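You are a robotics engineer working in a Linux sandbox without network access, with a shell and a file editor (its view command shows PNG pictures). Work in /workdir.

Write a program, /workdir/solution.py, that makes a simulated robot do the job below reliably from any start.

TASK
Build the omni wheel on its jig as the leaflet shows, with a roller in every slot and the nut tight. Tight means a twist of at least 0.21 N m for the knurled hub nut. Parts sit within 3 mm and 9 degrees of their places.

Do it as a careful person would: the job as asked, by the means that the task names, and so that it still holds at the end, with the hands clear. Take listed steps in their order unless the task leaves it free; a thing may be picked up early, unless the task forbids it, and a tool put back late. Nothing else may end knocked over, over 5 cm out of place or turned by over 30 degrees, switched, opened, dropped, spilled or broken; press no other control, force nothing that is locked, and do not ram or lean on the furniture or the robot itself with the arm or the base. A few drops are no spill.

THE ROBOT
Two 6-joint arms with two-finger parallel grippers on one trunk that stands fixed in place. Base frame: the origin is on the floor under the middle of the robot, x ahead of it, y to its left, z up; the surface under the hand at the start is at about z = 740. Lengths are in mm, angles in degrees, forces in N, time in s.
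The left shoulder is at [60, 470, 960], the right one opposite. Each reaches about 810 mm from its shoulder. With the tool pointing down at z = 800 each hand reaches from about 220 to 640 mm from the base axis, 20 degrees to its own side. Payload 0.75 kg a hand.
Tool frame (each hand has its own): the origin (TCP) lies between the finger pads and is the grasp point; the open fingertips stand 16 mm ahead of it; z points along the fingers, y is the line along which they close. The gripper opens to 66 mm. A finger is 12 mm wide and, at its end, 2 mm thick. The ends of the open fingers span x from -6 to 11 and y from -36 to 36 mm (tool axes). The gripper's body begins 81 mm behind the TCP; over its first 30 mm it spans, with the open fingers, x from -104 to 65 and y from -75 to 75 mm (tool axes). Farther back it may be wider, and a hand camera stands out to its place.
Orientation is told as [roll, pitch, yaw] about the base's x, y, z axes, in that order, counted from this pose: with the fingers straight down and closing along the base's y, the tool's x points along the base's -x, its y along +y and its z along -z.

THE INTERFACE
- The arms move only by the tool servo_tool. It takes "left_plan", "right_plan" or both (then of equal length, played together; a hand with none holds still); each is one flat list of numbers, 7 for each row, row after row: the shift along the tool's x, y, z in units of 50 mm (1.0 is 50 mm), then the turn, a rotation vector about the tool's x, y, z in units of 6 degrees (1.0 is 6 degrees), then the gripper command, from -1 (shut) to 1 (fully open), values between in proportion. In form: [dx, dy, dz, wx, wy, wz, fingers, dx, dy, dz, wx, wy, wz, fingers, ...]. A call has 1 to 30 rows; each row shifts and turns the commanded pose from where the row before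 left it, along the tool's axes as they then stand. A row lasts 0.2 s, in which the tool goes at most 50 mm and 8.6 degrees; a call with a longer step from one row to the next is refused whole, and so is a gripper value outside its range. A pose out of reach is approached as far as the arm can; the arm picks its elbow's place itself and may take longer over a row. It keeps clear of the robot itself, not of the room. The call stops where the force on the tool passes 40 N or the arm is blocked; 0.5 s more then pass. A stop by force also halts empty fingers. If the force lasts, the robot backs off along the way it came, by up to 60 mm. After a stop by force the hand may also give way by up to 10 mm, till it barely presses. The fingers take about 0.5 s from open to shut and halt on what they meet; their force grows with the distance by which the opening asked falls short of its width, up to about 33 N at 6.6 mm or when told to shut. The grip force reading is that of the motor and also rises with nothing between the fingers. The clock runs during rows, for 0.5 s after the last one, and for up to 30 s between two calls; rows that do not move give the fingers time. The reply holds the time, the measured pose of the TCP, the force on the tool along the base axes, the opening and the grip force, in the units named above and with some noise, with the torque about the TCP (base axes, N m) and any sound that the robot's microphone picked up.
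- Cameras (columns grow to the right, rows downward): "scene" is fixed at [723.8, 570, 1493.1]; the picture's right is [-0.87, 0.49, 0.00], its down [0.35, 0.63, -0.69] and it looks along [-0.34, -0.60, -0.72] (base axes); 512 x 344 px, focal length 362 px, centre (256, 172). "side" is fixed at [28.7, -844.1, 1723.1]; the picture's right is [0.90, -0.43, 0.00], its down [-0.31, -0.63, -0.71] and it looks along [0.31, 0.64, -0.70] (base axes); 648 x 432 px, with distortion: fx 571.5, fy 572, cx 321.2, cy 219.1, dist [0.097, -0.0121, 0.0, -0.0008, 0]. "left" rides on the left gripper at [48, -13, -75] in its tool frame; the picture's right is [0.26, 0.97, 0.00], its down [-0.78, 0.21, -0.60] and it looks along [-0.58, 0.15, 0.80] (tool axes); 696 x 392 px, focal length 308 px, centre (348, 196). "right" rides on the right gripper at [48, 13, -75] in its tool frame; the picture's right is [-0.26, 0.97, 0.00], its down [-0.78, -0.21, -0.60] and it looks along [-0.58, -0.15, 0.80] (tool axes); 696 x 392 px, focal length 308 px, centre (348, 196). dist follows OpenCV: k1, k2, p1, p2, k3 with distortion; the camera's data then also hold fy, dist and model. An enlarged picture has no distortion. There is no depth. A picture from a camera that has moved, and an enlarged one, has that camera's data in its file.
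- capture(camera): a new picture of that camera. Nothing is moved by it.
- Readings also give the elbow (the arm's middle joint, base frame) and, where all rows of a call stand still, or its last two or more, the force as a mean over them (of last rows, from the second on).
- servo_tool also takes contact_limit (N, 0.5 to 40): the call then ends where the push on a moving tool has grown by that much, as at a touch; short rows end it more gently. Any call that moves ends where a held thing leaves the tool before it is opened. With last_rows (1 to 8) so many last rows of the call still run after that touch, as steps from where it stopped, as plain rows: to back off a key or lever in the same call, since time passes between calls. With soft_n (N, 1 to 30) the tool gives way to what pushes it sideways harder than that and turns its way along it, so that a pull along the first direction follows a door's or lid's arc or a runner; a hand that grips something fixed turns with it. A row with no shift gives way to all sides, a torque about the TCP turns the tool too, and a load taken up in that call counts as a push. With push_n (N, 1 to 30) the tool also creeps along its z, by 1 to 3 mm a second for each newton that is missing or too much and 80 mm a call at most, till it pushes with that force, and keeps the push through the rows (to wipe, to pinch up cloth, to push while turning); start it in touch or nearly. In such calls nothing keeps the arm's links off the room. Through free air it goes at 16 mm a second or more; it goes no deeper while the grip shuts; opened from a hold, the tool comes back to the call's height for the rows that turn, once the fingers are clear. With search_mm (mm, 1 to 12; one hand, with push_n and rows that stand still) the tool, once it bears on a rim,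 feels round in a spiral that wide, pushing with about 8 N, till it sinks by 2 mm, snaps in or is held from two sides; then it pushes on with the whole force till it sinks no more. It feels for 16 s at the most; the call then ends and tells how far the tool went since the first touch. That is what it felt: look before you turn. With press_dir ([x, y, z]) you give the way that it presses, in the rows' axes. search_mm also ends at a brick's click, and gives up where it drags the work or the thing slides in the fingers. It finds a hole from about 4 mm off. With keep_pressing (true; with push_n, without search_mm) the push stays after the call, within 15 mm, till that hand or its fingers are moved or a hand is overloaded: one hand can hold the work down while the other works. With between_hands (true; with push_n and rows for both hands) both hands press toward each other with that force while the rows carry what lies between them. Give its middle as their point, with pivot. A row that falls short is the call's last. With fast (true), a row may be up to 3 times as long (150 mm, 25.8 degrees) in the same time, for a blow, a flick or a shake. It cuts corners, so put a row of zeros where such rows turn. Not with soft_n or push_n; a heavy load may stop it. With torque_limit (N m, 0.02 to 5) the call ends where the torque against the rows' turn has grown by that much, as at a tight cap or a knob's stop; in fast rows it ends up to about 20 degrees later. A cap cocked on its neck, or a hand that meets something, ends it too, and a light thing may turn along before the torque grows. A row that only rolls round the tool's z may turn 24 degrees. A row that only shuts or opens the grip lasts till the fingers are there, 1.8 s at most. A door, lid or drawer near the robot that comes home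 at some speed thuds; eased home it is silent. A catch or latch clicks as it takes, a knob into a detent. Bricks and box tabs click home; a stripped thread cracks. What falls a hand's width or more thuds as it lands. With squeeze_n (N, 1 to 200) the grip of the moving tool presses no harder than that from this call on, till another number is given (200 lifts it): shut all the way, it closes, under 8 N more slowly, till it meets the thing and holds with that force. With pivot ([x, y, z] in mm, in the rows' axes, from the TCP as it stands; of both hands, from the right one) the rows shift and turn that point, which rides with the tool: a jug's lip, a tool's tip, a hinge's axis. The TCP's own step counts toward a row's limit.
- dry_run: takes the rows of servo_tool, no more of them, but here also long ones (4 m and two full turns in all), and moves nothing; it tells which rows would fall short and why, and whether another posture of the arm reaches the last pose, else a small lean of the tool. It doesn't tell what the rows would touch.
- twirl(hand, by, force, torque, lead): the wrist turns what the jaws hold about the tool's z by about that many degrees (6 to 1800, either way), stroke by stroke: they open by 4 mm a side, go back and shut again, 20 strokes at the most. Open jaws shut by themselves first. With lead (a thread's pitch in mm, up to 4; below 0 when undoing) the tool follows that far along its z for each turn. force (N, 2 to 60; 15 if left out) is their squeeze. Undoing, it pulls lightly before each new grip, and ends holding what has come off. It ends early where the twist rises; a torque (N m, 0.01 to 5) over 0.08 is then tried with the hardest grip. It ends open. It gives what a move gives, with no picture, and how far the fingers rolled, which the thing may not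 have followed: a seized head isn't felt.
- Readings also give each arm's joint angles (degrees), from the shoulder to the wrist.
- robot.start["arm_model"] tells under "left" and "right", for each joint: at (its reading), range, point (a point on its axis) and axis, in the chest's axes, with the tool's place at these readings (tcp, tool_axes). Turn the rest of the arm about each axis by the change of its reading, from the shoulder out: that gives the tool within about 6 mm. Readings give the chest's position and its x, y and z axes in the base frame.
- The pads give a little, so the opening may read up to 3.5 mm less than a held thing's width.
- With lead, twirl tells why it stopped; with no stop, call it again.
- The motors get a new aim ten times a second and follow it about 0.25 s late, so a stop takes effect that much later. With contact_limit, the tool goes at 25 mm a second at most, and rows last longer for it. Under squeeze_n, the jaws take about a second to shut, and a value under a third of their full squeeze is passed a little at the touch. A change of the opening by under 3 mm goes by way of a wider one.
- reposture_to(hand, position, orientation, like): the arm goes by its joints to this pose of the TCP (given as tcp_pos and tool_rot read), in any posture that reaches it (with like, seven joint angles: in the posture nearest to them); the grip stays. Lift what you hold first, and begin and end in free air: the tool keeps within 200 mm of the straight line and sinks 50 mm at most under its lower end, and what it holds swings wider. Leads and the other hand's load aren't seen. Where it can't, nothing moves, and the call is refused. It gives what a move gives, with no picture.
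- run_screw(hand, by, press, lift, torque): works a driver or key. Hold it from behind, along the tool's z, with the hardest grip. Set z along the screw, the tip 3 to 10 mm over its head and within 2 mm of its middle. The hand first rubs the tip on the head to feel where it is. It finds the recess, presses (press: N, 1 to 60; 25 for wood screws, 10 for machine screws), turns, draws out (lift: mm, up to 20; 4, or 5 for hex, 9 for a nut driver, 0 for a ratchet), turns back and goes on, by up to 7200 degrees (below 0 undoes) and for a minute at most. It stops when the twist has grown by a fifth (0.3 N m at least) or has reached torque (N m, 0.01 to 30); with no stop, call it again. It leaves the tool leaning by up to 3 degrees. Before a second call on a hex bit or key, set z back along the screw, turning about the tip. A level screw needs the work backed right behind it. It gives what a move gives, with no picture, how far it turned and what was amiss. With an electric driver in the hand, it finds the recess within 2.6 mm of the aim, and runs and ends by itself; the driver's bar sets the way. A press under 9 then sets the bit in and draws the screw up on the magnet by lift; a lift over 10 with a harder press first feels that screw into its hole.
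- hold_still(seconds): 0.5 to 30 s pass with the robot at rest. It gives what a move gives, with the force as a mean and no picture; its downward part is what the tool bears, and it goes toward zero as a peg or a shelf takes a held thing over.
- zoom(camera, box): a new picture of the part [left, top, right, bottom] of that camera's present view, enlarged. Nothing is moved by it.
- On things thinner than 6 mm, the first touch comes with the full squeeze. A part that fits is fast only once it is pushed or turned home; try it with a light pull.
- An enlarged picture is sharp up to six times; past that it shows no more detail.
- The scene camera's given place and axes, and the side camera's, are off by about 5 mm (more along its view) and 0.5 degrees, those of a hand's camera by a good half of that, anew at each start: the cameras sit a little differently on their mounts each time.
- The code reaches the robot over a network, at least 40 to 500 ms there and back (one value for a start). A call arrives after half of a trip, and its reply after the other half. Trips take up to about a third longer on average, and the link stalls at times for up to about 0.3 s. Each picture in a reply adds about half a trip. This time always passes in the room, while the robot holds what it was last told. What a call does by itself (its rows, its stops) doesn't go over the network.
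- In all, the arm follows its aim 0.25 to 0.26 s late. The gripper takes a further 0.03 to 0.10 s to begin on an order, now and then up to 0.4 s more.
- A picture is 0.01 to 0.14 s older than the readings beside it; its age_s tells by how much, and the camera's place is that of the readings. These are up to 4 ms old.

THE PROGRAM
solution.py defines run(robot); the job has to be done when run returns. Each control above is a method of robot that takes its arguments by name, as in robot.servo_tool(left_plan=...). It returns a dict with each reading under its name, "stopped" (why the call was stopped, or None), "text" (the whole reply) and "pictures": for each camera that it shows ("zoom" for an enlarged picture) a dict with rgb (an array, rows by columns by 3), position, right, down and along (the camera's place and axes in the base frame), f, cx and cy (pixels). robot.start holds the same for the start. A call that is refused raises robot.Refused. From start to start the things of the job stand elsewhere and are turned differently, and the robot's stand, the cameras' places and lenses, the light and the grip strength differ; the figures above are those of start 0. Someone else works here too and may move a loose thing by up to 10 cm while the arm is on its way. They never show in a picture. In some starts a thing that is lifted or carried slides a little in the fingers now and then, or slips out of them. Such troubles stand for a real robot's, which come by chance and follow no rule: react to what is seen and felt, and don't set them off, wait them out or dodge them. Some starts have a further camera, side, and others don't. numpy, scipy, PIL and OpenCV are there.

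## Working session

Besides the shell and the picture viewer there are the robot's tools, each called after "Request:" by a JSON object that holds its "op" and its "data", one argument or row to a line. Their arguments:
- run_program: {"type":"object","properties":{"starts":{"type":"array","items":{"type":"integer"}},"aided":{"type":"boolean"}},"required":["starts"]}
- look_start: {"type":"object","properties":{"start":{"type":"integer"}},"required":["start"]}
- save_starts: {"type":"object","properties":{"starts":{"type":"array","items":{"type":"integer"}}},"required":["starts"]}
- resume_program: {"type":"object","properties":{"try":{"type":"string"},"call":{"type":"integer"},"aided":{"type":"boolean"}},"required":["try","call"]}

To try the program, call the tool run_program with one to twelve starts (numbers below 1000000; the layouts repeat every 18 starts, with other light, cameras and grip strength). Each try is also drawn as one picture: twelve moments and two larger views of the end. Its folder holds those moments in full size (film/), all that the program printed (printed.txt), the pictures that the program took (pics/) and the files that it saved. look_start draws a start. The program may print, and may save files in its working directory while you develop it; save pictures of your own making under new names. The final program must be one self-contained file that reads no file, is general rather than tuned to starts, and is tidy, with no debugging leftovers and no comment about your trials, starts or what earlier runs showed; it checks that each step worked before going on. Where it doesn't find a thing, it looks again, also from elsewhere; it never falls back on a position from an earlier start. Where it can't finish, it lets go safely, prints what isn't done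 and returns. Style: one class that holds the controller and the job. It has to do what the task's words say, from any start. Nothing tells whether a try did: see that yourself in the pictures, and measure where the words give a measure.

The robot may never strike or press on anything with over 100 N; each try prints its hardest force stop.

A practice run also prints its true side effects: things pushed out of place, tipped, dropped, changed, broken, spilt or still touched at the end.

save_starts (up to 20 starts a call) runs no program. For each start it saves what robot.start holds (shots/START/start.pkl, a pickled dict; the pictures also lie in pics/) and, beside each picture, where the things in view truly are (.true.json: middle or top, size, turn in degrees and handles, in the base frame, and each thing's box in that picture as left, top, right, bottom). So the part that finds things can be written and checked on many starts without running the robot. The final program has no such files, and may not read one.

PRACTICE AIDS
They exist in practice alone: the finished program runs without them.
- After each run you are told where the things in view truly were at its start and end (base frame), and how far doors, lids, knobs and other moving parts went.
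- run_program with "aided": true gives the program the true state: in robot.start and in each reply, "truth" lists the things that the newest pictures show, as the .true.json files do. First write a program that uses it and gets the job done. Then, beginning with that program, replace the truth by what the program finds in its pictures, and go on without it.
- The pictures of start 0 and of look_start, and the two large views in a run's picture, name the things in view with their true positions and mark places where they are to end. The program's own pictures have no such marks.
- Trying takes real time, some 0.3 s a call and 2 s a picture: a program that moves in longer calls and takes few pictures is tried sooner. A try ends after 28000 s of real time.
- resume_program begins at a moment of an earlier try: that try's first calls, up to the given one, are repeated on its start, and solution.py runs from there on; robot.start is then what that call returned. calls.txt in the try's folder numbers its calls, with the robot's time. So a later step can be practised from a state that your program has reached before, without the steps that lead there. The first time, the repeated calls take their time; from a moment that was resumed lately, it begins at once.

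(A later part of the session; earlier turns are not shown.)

View /workdir/v/a.png

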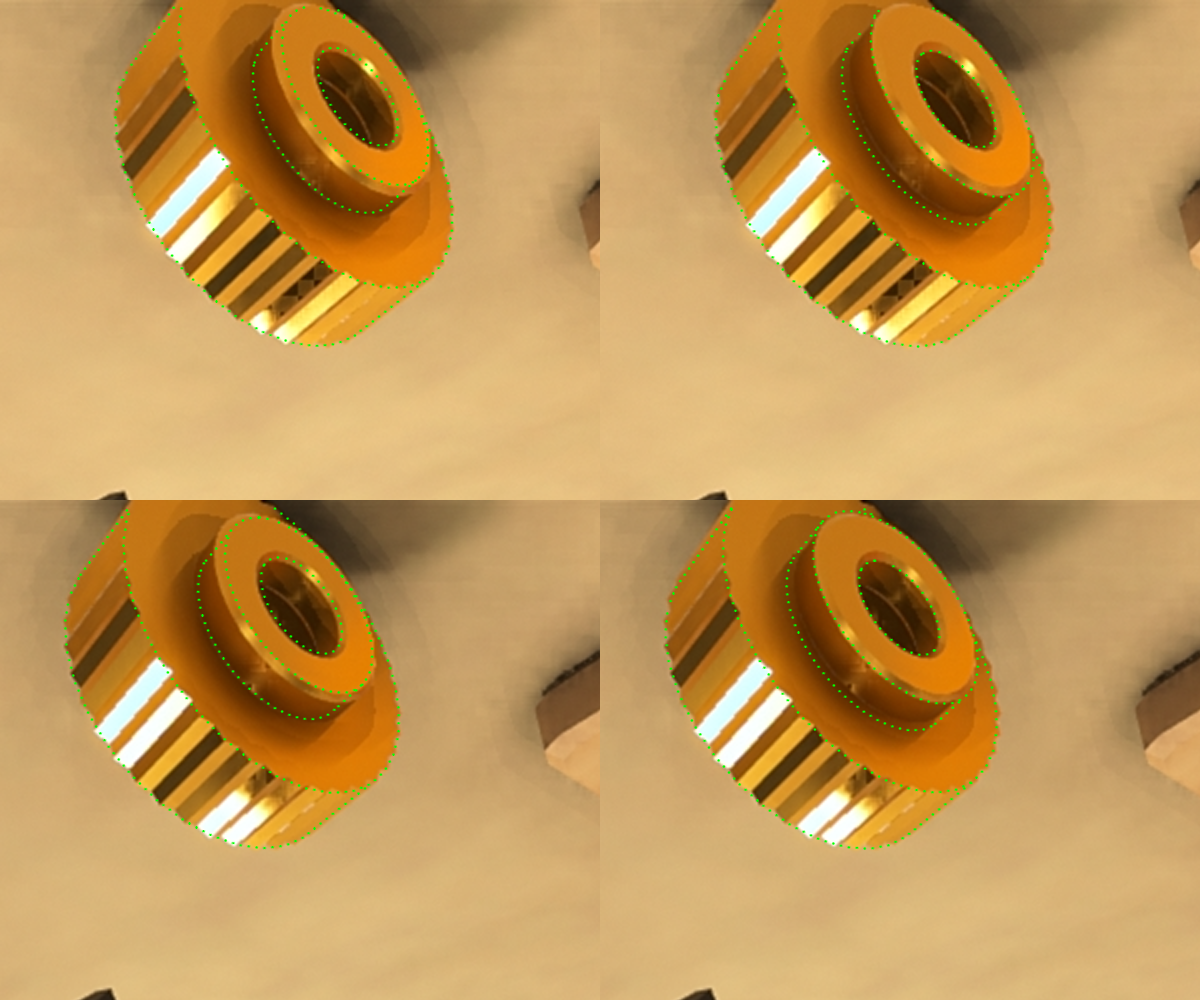

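```bash
cd /workdir && wc -l src/*.py && cat ed.py && cat mk.py && cat src/a_geometry.py src/b_models.py
```

```text
  137 src/a_geometry.py
  240 src/b_models.py
  122 src/c_pictures.py
  478 src/d_filter.py
  100 src/e_motion.py
  129 src/f_plan.py
  310 src/g_job.py
  160 src/g_nut.py
  106 src/h_run.py
 1782 total
A,B,C,D,E,F,G,H=['/workdir/src/'+x for x in 'a_geometry.py b_models.py c_pictures.py d_filter.py e_motion.py f_plan.py g_job.py h_run.py'.split()]
def sub(f,a,b,n=1):
    s=open(f).read();assert s.count(a)>=1,(f,a);open(f,'w').write(s.replace(a,b) if n==0 else s.replace(a,b,n))
def between(f,a,b,new):
    s=open(f).read();i=s.index(a);j=s.index(b,i) if b else len(s);open(f,'w').write(s[:i]+new+s[j:])
"""mk.py dev [extra]: solution.py with logging harness;  mk.py final: the clean program"""
import sys,re,dev
s=dev.build()
if sys.argv[1]=='dev':
    strip=lambda f:''.join(l for l in open(f) if not l.startswith(('from core','from dbg')))
    s=s[:s.index('def run(robot):')]+strip('dbg.py').replace('import core,','import ')+strip('nutexp.py')
    s+='def run(robot):\n    n=int(os.getcwd().split("start")[-1])\n'+''.join('    '+l+'\n' for l in sys.argv[2:])
    s+="    b=start(robot,Exp);t=time.time();guarded(b,b.build);print('real',round(time.time()-t))\n"
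else:
    s=s.replace("    def log(self, *words, pictures=(), names=()):\n        pass\n\n","")
    s=''.join(l for l in s.splitlines(True) if not l.strip().startswith('self.log('))
open('solution.py','w').write(s)
"""Builds the omni wheel on its jig: hub, slotted plate, rollers, spoked plate, collar and nut.

Models of the parts and of the fingers are fitted to the edges in the pictures. One filter holds
the errors of both arms and of the cameras together with the poses of all parts, so that every
picture also calibrates the arm that took it. While one hand works on the jig, the other watches.
Lengths are in mm and angles in degrees.
"""
import itertools
from collections import Counter
from types import SimpleNamespace as Record

import cv2
import numpy as np
from numpy.linalg import inv, norm
from scipy.spatial import KDTree
from scipy.spatial.transform import Rotation

# ------------------------------------------------------------------------------------- geometry

DOWN = np.diag([-1.0, 1.0, -1.0, 1.0])


def shift(x=0.0, y=0.0, z=0.0):
    offset = np.stack(np.broadcast_arrays(x, y, z), -1)
    pose = np.zeros(offset.shape[:-1] + (4, 4)) + np.eye(4)
    pose[..., :3, 3] = offset
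    return pose


def spin(axis, degrees):
    i, j = {'x': (1, 2), 'y': (2, 0), 'z': (0, 1)}[axis]
    angle = np.radians(degrees)
    pose = np.zeros(np.shape(angle) + (4, 4)) + np.eye(4)
    pose[..., i, i] = pose[..., j, j] = np.cos(angle)
    pose[..., j, i], pose[..., i, j] = np.sin(angle), -np.sin(angle)
    return pose


def motion(step):
    """The pose for a shift and a rotation vector."""
    pose = np.eye(4)
    pose[:3, :3], pose[:3, 3] = cv2.Rodrigues(np.radians(step[3:]))[0], step[:3]
    return pose


def step_of(pose):
    return np.r_[pose[:3, 3], np.degrees(Rotation.from_matrix(pose[:3, :3]).as_rotvec())]


def apply(pose, points):
    return np.asarray(points, float) @ pose[:3, :3].T + pose[:3, 3]


def cross(a, b):
    return a[..., [1, 2, 0]] * b[..., [2, 0, 1]] - a[..., [2, 0, 1]] * b[..., [1, 2, 0]]


def bearing(vector):
    return np.degrees(np.arctan2(vector[..., 1], vector[..., 0]))


def tilt(pose):
    return np.degrees(np.arccos(np.clip(pose[2, 2], -1, 1)))


def wrap(angle, period=360.0):
    return (angle + period / 2) % period - period / 2


def leaning(heading, lean):
    """The tool with its fingers pointing down and, by lean, toward heading."""
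    return spin('z', heading) @ spin('y', -np.asarray(lean)) @ DOWN


def combinations(*axes):
    return [grid.ravel() for grid in np.meshgrid(*axes, indexing='ij')]


def slide(start, end, count):
    """Poses on the straight way from start to end, without start."""
    step = step_of(inv(start) @ end)
    return np.array([start @ motion(step * (k + 1) / count) for k in range(count)])


# ------------------------------------------------------------------------------------- the arms

HANDS = ('right', 'left')
OTHER = {'right': 'left', 'left': 'right'}
SHOULDER = {'right': np.array([60.0, -470.0, 0.0]), 'left': np.array([60.0, 470.0, 0.0])}
JOINT_AXES = 'zyyzyz'
LINKS = [shift(), shift(), shift(60, 0, 300), shift(z=300), shift(), shift()]
HAND_LENGTH = 199.5
FULLY_OPEN = 66.0


def grip_for(width):
    return float(np.clip(2 * width / FULLY_OPEN - 1, -1, 1))


def joint_frames(shoulder, joints):
    """The frames of the six joints and, last, that of the tool."""
    frames, pose = [], shift(*shoulder)
    for link, axis, angle in zip(LINKS, JOINT_AXES, np.moveaxis(joints, -1, 0)):
        pose = pose @ link @ spin(axis, angle)
        frames.append(pose)
    return frames + [pose @ shift(z=HAND_LENGTH)]


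def joints_for(shoulder, tool):
    """Joint angles with the elbow up; NaN where the pose is out of reach."""
    wrist = tool[..., :3, 3] - HAND_LENGTH * tool[..., :3, 2] - shoulder
    out, up = norm(wrist[..., :2], axis=-1), wrist[..., 2]
    upper, kink = np.hypot(60, 300), np.arctan2(60, 300)
    cosine = (out ** 2 + up ** 2 - upper ** 2 - 300 ** 2) / (600 * upper)
    bend = np.arccos(np.where(np.abs(cosine) < 1, cosine, np.nan))
    lift = np.arctan2(out, up) - np.arctan2(300 * np.sin(bend), upper + 300 * np.cos(bend)) - kink
    arm = [bearing(wrist), np.degrees(lift), np.degrees(bend + kink)]
    rest = spin('y', -arm[1] - arm[2]) @ spin('z', -arm[0]) @ tool
    return np.stack(arm + [bearing(rest[..., :2, 2]),
                           np.degrees(np.arccos(np.clip(rest[..., 2, 2], -1, 1))),
                           bearing(rest[..., 2, :2] * [-1, 1])], -1)


def joint_room(joints):
    """How far a posture is from the joints' ends and from a straight wrist; over 0 is usable."""
    _, lift, bend, twist, nod, roll = np.moveaxis(joints, -1, 0)
    room = np.min([69.3 - lift, (bend - 20) / 2, (150 - bend) / 2, (nod - 10) / 2, (120 - nod) / 2,
                   (135 - np.abs(twist)) / 6, (168 - np.abs(roll)) / 4], 0)
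    return np.nan_to_num(room, nan=-99.0)


def friction_lag(joints, way):
    """By how much the aim of each motor has to lead a joint that moves the given way."""
    load = np.sin(np.radians(joints[1] + 11)) + 0.7 * np.sin(np.radians(joints[1] + joints[2]))
    sag = np.array([0, 0.1 - 1.05 * load, -0.43, 0, -0.17, 0])
    return sag + way * np.array([0.26, 0.55 * load, 0.3, 0.1, 0.1, 0.22])


# ------------------------------------------------------------------------------------- the models

def ring(radius, z, count=32):
    angle = np.arange(count) * 2 * np.pi / count
    return np.c_[radius * np.cos(angle), radius * np.sin(angle), np.full(count, float(z))]


def hexagon(across_flats, z):
    return ring(across_flats / np.sqrt(3), z, 6)


def rectangle(x0, x1, y0, y1, z):
    return np.array([[x0, y0, z], [x1, y0, z], [x1, y1, z], [x0, y1, z]], float)


def loft(rings, hollow=False):
    """Corners and triangles of a skin over counter-clockwise rings that run up its outside."""
    n, m = len(rings[0]), len(rings)
    faces = []
    for k in range(m if hollow else m - 1):
        low, high = k * n, (k + 1) % m * n
        for i in range(n):
            j = (i + 1) % n
            faces += [(low + i, low + j, high + j), (low + i, high + j, high + i)]
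    if not hollow:
        top = (m - 1) * n
        for i in range(1, n - 1):
            faces += [(0, i + 1, i), (top, top + i, top + i + 1)]
    return np.concatenate(rings), np.array(faces)


def lathe(profile, count=32, hollow=False):
    return loft([ring(radius, z, count) for radius, z in profile], hollow)


def prism(profile, hollow=False):
    return loft([hexagon(across_flats, z) for across_flats, z in profile], hollow)


def block(x0, x1, y0, y1, z0, z1):
    return loft([rectangle(x0, x1, y0, y1, z) for z in (z0, z1)])


def placed(pose, solid):
    return apply(pose, solid[0]), solid[1]


def mesh(solids, spacing=3.0):
    """Joins solids, and lists their edges and points spread over their surface."""
    starts = np.cumsum([0] + [len(corners) for corners, _ in solids])
    corners = np.concatenate([corners for corners, _ in solids])
    faces = np.concatenate([faces + start for (_, faces), start in zip(solids, starts)])
    a, b, c = corners[faces].transpose(1, 0, 2)
    normals = cross(b - a, c - a)
    areas = norm(normals, axis=1) + 1e-12
    normals /= areas[:, None]
    edges = np.sort(np.c_[faces.ravel(), np.roll(faces, -1, 1).ravel()], 1)
    order = np.lexsort(edges.T)
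    edges, sides = edges[order][::2], (order // 3).reshape(-1, 2)
    flatness = (normals[sides[:, 0]] * normals[sides[:, 1]]).sum(1)
    bent = flatness < 0.99995
    rng = np.random.default_rng(0)
    chosen = rng.choice(len(faces), int(areas.sum() / 2 / spacing ** 2), p=areas / areas.sum())
    skin = (corners[faces[chosen]] * rng.dirichlet([1, 1, 1], len(chosen))[..., None]).sum(1)
    cloud = np.concatenate([corners, skin])
    cloud = cloud[np.unique(np.round(cloud / spacing * 2), axis=0, return_index=True)[1]]
    middle = (corners.min(0) + corners.max(0)) / 2
    return Record(corners=corners, faces=faces, normals=normals, levels=(normals * a).sum(1),
                  edges=edges[bent], sides=sides[bent], sharp=flatness[bent] < 0.91, skin=skin,
                  cloud=cloud, middle=middle, radius=norm(corners - middle, axis=1).max())


def teeth(solid):
    return [placed(spin('z', 15 + 30 * k), solid) for k in range(12)]


def slotted_tooth():
    """A tooth whose two posts form the notch for the rollers' pins."""
    sections = [(37, 4.95, 0), (46.5, 4.95, 0), (46.51, 16, 1), (48.4, 16, 1), (49.8, 13.9, 0),
                (49.81, 9.85, 0), (55.79, 9.85, 0), (55.8, 13.9, 0), (57.2, 16, 1), (59, 16, 1)]
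    rings = []
    for r, top, chamfered in sections:
        half = 5.43 + 0.268 * (r - 50)
        narrow, shoulder = (half - 1.13, 13.9) if chamfered else (half - 0.01, top - 0.01)
        rings.append(np.array([[r, -half, 0], [r, half, 0], [r, half, shoulder], [r, narrow, top],
                               [r, -narrow, top], [r, -half, shoulder]]))
    return loft(rings)


def spoked_tooth():
    return loft([np.array([[r, -half, 0], [r, half, 0], [r, half, 7.4], [r, -half, 7.4]])
                 for r, half in ((39.8, 2.57), (59, 7.64))])


def roller():
    tyre = lathe([(8.3, -6.8), (9.3, -6), (10, -2), (10, 2), (9.3, 6), (8.3, 6.8)], 24)
    bush, pin = lathe([(4.5, -7), (4.5, 7)], 16), lathe([(2, -11), (2, 11)], 16)
    return [placed(spin('y', 90), solid) for solid in (tyre, bush, pin)]


def finger_pair(width, sections):
    """Both fingers, from sections of z and of the corners' x and y."""
    rings = [np.array([[x0, y0 + width / 2, z], [x1, y0 + width / 2, z],
                       [x2, y1 + width / 2, z], [x3, y1 + width / 2, z]])
             for z, x0, x1, x2, x3, y0, y1 in sections]
    return [loft(rings), loft([(corners * [1, -1, 1])[[1, 0, 3, 2]] for corners in rings])]


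FINGER_END = 16.0
FINGER = [(-72, -23, 23, 23, -23, 4.5, 27), (-45, -30, 30, 30, -30, 4.3, 28),
          (-22, -14.3, 20.5, 15.7, -18, 3.2, 17.7), (FINGER_END, -2.45, 8.5, 7.8, -2.45, 0.05, 1.45)]
PAD = np.array([[x, y, FINGER_END] for y in (-10, 10) for x in (-2.45, 8.5)])
HAND_BODY = [block(-23, 28, -75, 75, -97, -72), block(-40, 12, -22, 22, -130, -97),
             block(38, 66, -27, 27, -94, -71), block(-10, 55, -27, 27, -125, -85),
             block(-120, -40, -22, 22, -133, -90), block(-38, 38, -38, 38, -230, -130)]


def hand_solids(width):
    """The gripper as convex solids; the last two are the fingers' ends."""
    return HAND_BODY + [s for k in range(3) for s in finger_pair(width, FINGER[k:k + 2])]


def pad_model(width):
    """The ends of the fingers, with only the edges of their pads for an outline."""
    model = mesh(finger_pair(width, FINGER[2:]), spacing=20)
    ends = model.corners[model.edges]
    kept = (model.edges % 4 < 2).all(1) & (ends[..., 2].max(1) > 0)
    model.edges, model.sides, model.sharp = model.edges[kept], model.sides[kept], model.sharp[kept]
    return model


def hull_planes(solid):
    """Rows of normal and level for the planes that bound a convex solid."""
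    a, b, c = solid[0][solid[1]].transpose(1, 0, 2)
    normals = cross(b - a, c - a)
    normals = np.unique(np.round(normals / norm(normals, axis=1)[:, None], 3) + 0.0, axis=0)
    return np.c_[normals, (solid[0] @ normals.T).max(0)]


BOARD = 7.7

# period: the turn after which a part looks the same; stride: the steps in which its turn is sought.
# radius, height and colour: how it shows on the table; colour as ranges of log red/green,
# log blue/green and log brightness against the table's. share: how much of its outline has to be found.
# width: what the fingers close on. topple: how far from upright it may lie after a fall.
KINDS = {
    'jig': Record(
        solids=[block(-75, 75, -75, 75, 0, BOARD),
                prism([(68, BOARD), (68, 17.3), (30.9, 17.3), (28.7, 15.5), (28.7, BOARD)], hollow=True)],
        period=180, stride=15, radius=36, height=15, colour=[(0.25, 9), (-9, -0.05), (-0.9, 9)],
        share=0.6),
    'slotted plate': Record(
        solids=[lathe([(40, 0), (40, 4)], 48), *teeth(slotted_tooth()),
                prism([(29.2, 4), (29.2, 16), (16.75, 16), (16.75, 4)], hollow=True)],
        period=60, stride=6, radius=52, height=8, colour=[(-9, -0.2), (0.6, 9), (-9, 9)],
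        share=0.4, width=29.2, topple=30),
    'spoked plate': Record(
        solids=[lathe([(40, 3.3), (40, 7.4)], 48), *teeth(spoked_tooth()),
                lathe([(16, 7.4), (16, 19.5), (9.9, 19.5), (9.9, 7.4)], hollow=True)],
        period=30, stride=7.5, radius=48, height=8, colour=[(-9, 0.02), (0.12, 0.7), (-0.3, 9)],
        share=0.45, width=32, topple=30),
    'hub': Record(
        solids=[prism([(28, 0), (28, 9.4)]), prism([(16, 9.4), (16, 40.7), (10.3, 45.5)]),
                lathe([(3.9, 45.5), (3.9, 65.8), (3, 66.5)], 20)],
        period=60, stride=15, radius=15, height=9, colour=[(-9, 0.06), (0.06, 0.7), (-1.2, 9)],
        share=0.53, width=16, topple=120),
    'collar': Record(
        solids=[lathe([(15, 0), (15, 7.5), (14.5, 8), (5, 8), (4.5, 7.5), (4.5, 0)], hollow=True)],
        period=0, stride=0, radius=15, height=6, colour=[(0.5, 9), (-0.3, 9), (-9, 9)],
        share=0.5, width=30, topple=90),
    'nut': Record(
        solids=[lathe([(8, 0), (8, 4), (15, 4), (15, 14), (4.4, 14), (4.4, 0)], hollow=True)],
        period=0, stride=0, radius=15, height=12, colour=[(-0.1, 0.45), (-9, -0.3), (-9, 9)],
        share=0.4, width=30, topple=180),
    'roller': Record(
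        solids=roller(),
        period=180, stride=45, radius=10, height=16, colour=[(-9, 0.3), (-9, 0.7), (-9, -0.9)],
        share=0.45, width=20, topple=90),
}
BARE_TABLE = [(-0.2, 0.3), (-0.35, 0.16), (-1.0, 9)]
ROLLERS = [f'roller {k + 1}' for k in range(12)]
NAMES = {kind: ROLLERS if kind == 'roller' else [kind] for kind in KINDS}
PARTS = sum(NAMES.values(), [])


def turns_of(kind):
    """The turns that leave a part as it was."""
    if kind == 'roller':
        flip, roll = combinations([0, 180], np.arange(-44, 45, 4))
        return spin('z', flip) @ spin('x', roll)
    return spin('z', np.arange(0, 360, KINDS[kind].period or 10))


def yaws_of(kind):
    """The turns from which the search for a lying part sets out."""
    about = KINDS[kind]
    return wrap(np.arange(0, about.period, about.stride), about.period) if about.period else np.zeros(1)


def attitudes_of(kind):
    """Turns spread over all the ways in which a part may lie after a fall."""
    about = KINDS[kind]
    step = 10 if about.topple < 45 else 18
    upright = spin('y', [-90]) if kind == 'roller' else spin('z', yaws_of(kind))
    attitudes = []
    for lean in range(0, about.topple + 1, step):
        count = int(360 / step * np.sin(np.radians(lean))) + 1
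        for heading in np.arange(count) * 360 / count:
            attitudes.append(spin('z', heading) @ spin('y', lean) @ upright)
    return np.concatenate(attitudes)


def grasps_of(kind, drop):
    """The tool's poses against a held part; one that is to drop into its seat is held less deep."""
    if kind == 'roller':
        lean, side = combinations(np.arange(-40, 45, 4), [-1, 0, 1]) if drop else (np.arange(-32, 41, 8), None)
        across = 3 + 2.5 * (side if drop else np.clip(lean / 30, -1, 1))
        overhang = np.maximum(*np.subtract.outer(PAD[:2, 0], across) * np.sin(np.radians(lean)))
        depth = (3.7 - overhang) / np.cos(np.radians(lean)) - drop / 8
        return (leaning(0, lean) @ shift(-across, 0, depth - FINGER_END))[depth > 1.5]
    across, height = {'hub': (3, 22), 'slotted plate': (3, 9.5), 'spoked plate': (6.5, 11),
                      'collar': (7.5, 2.3), 'nut': (7, 3.4)}[kind]
    leans = [42, 46] if kind == 'nut' else np.arange(24, 57, 4)
    return shift(z=height) @ leaning(0, leans) @ shift(-across, 0, -FINGER_END)


def any_grasps_of(kind):
    """The tool's poses all round a part, for one that has fallen."""
    height, most = {'hub': (28, 100), 'slotted plate': (12.5, 50), 'spoked plate': (14, 50),
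                    'collar': (4.8, 180), 'nut': (9, 180), 'roller': (0, 180)}[kind]
    leans = np.arange(-most, most + 1, 10)
    across = 3 + 4 * np.sin(np.radians(2 * leans))
    return shift(z=height) @ leaning(0, leans) @ shift(-across, 0, 2.5 - FINGER_END)


def backed_off(tool, distance):
    """The tool drawn back between its pads, as steeply upward as they allow."""
    way = np.array([0, 0, 1]) - tool[2, 1] * tool[:3, 1]
    return shift(*distance * way / norm(way)) @ tool
```

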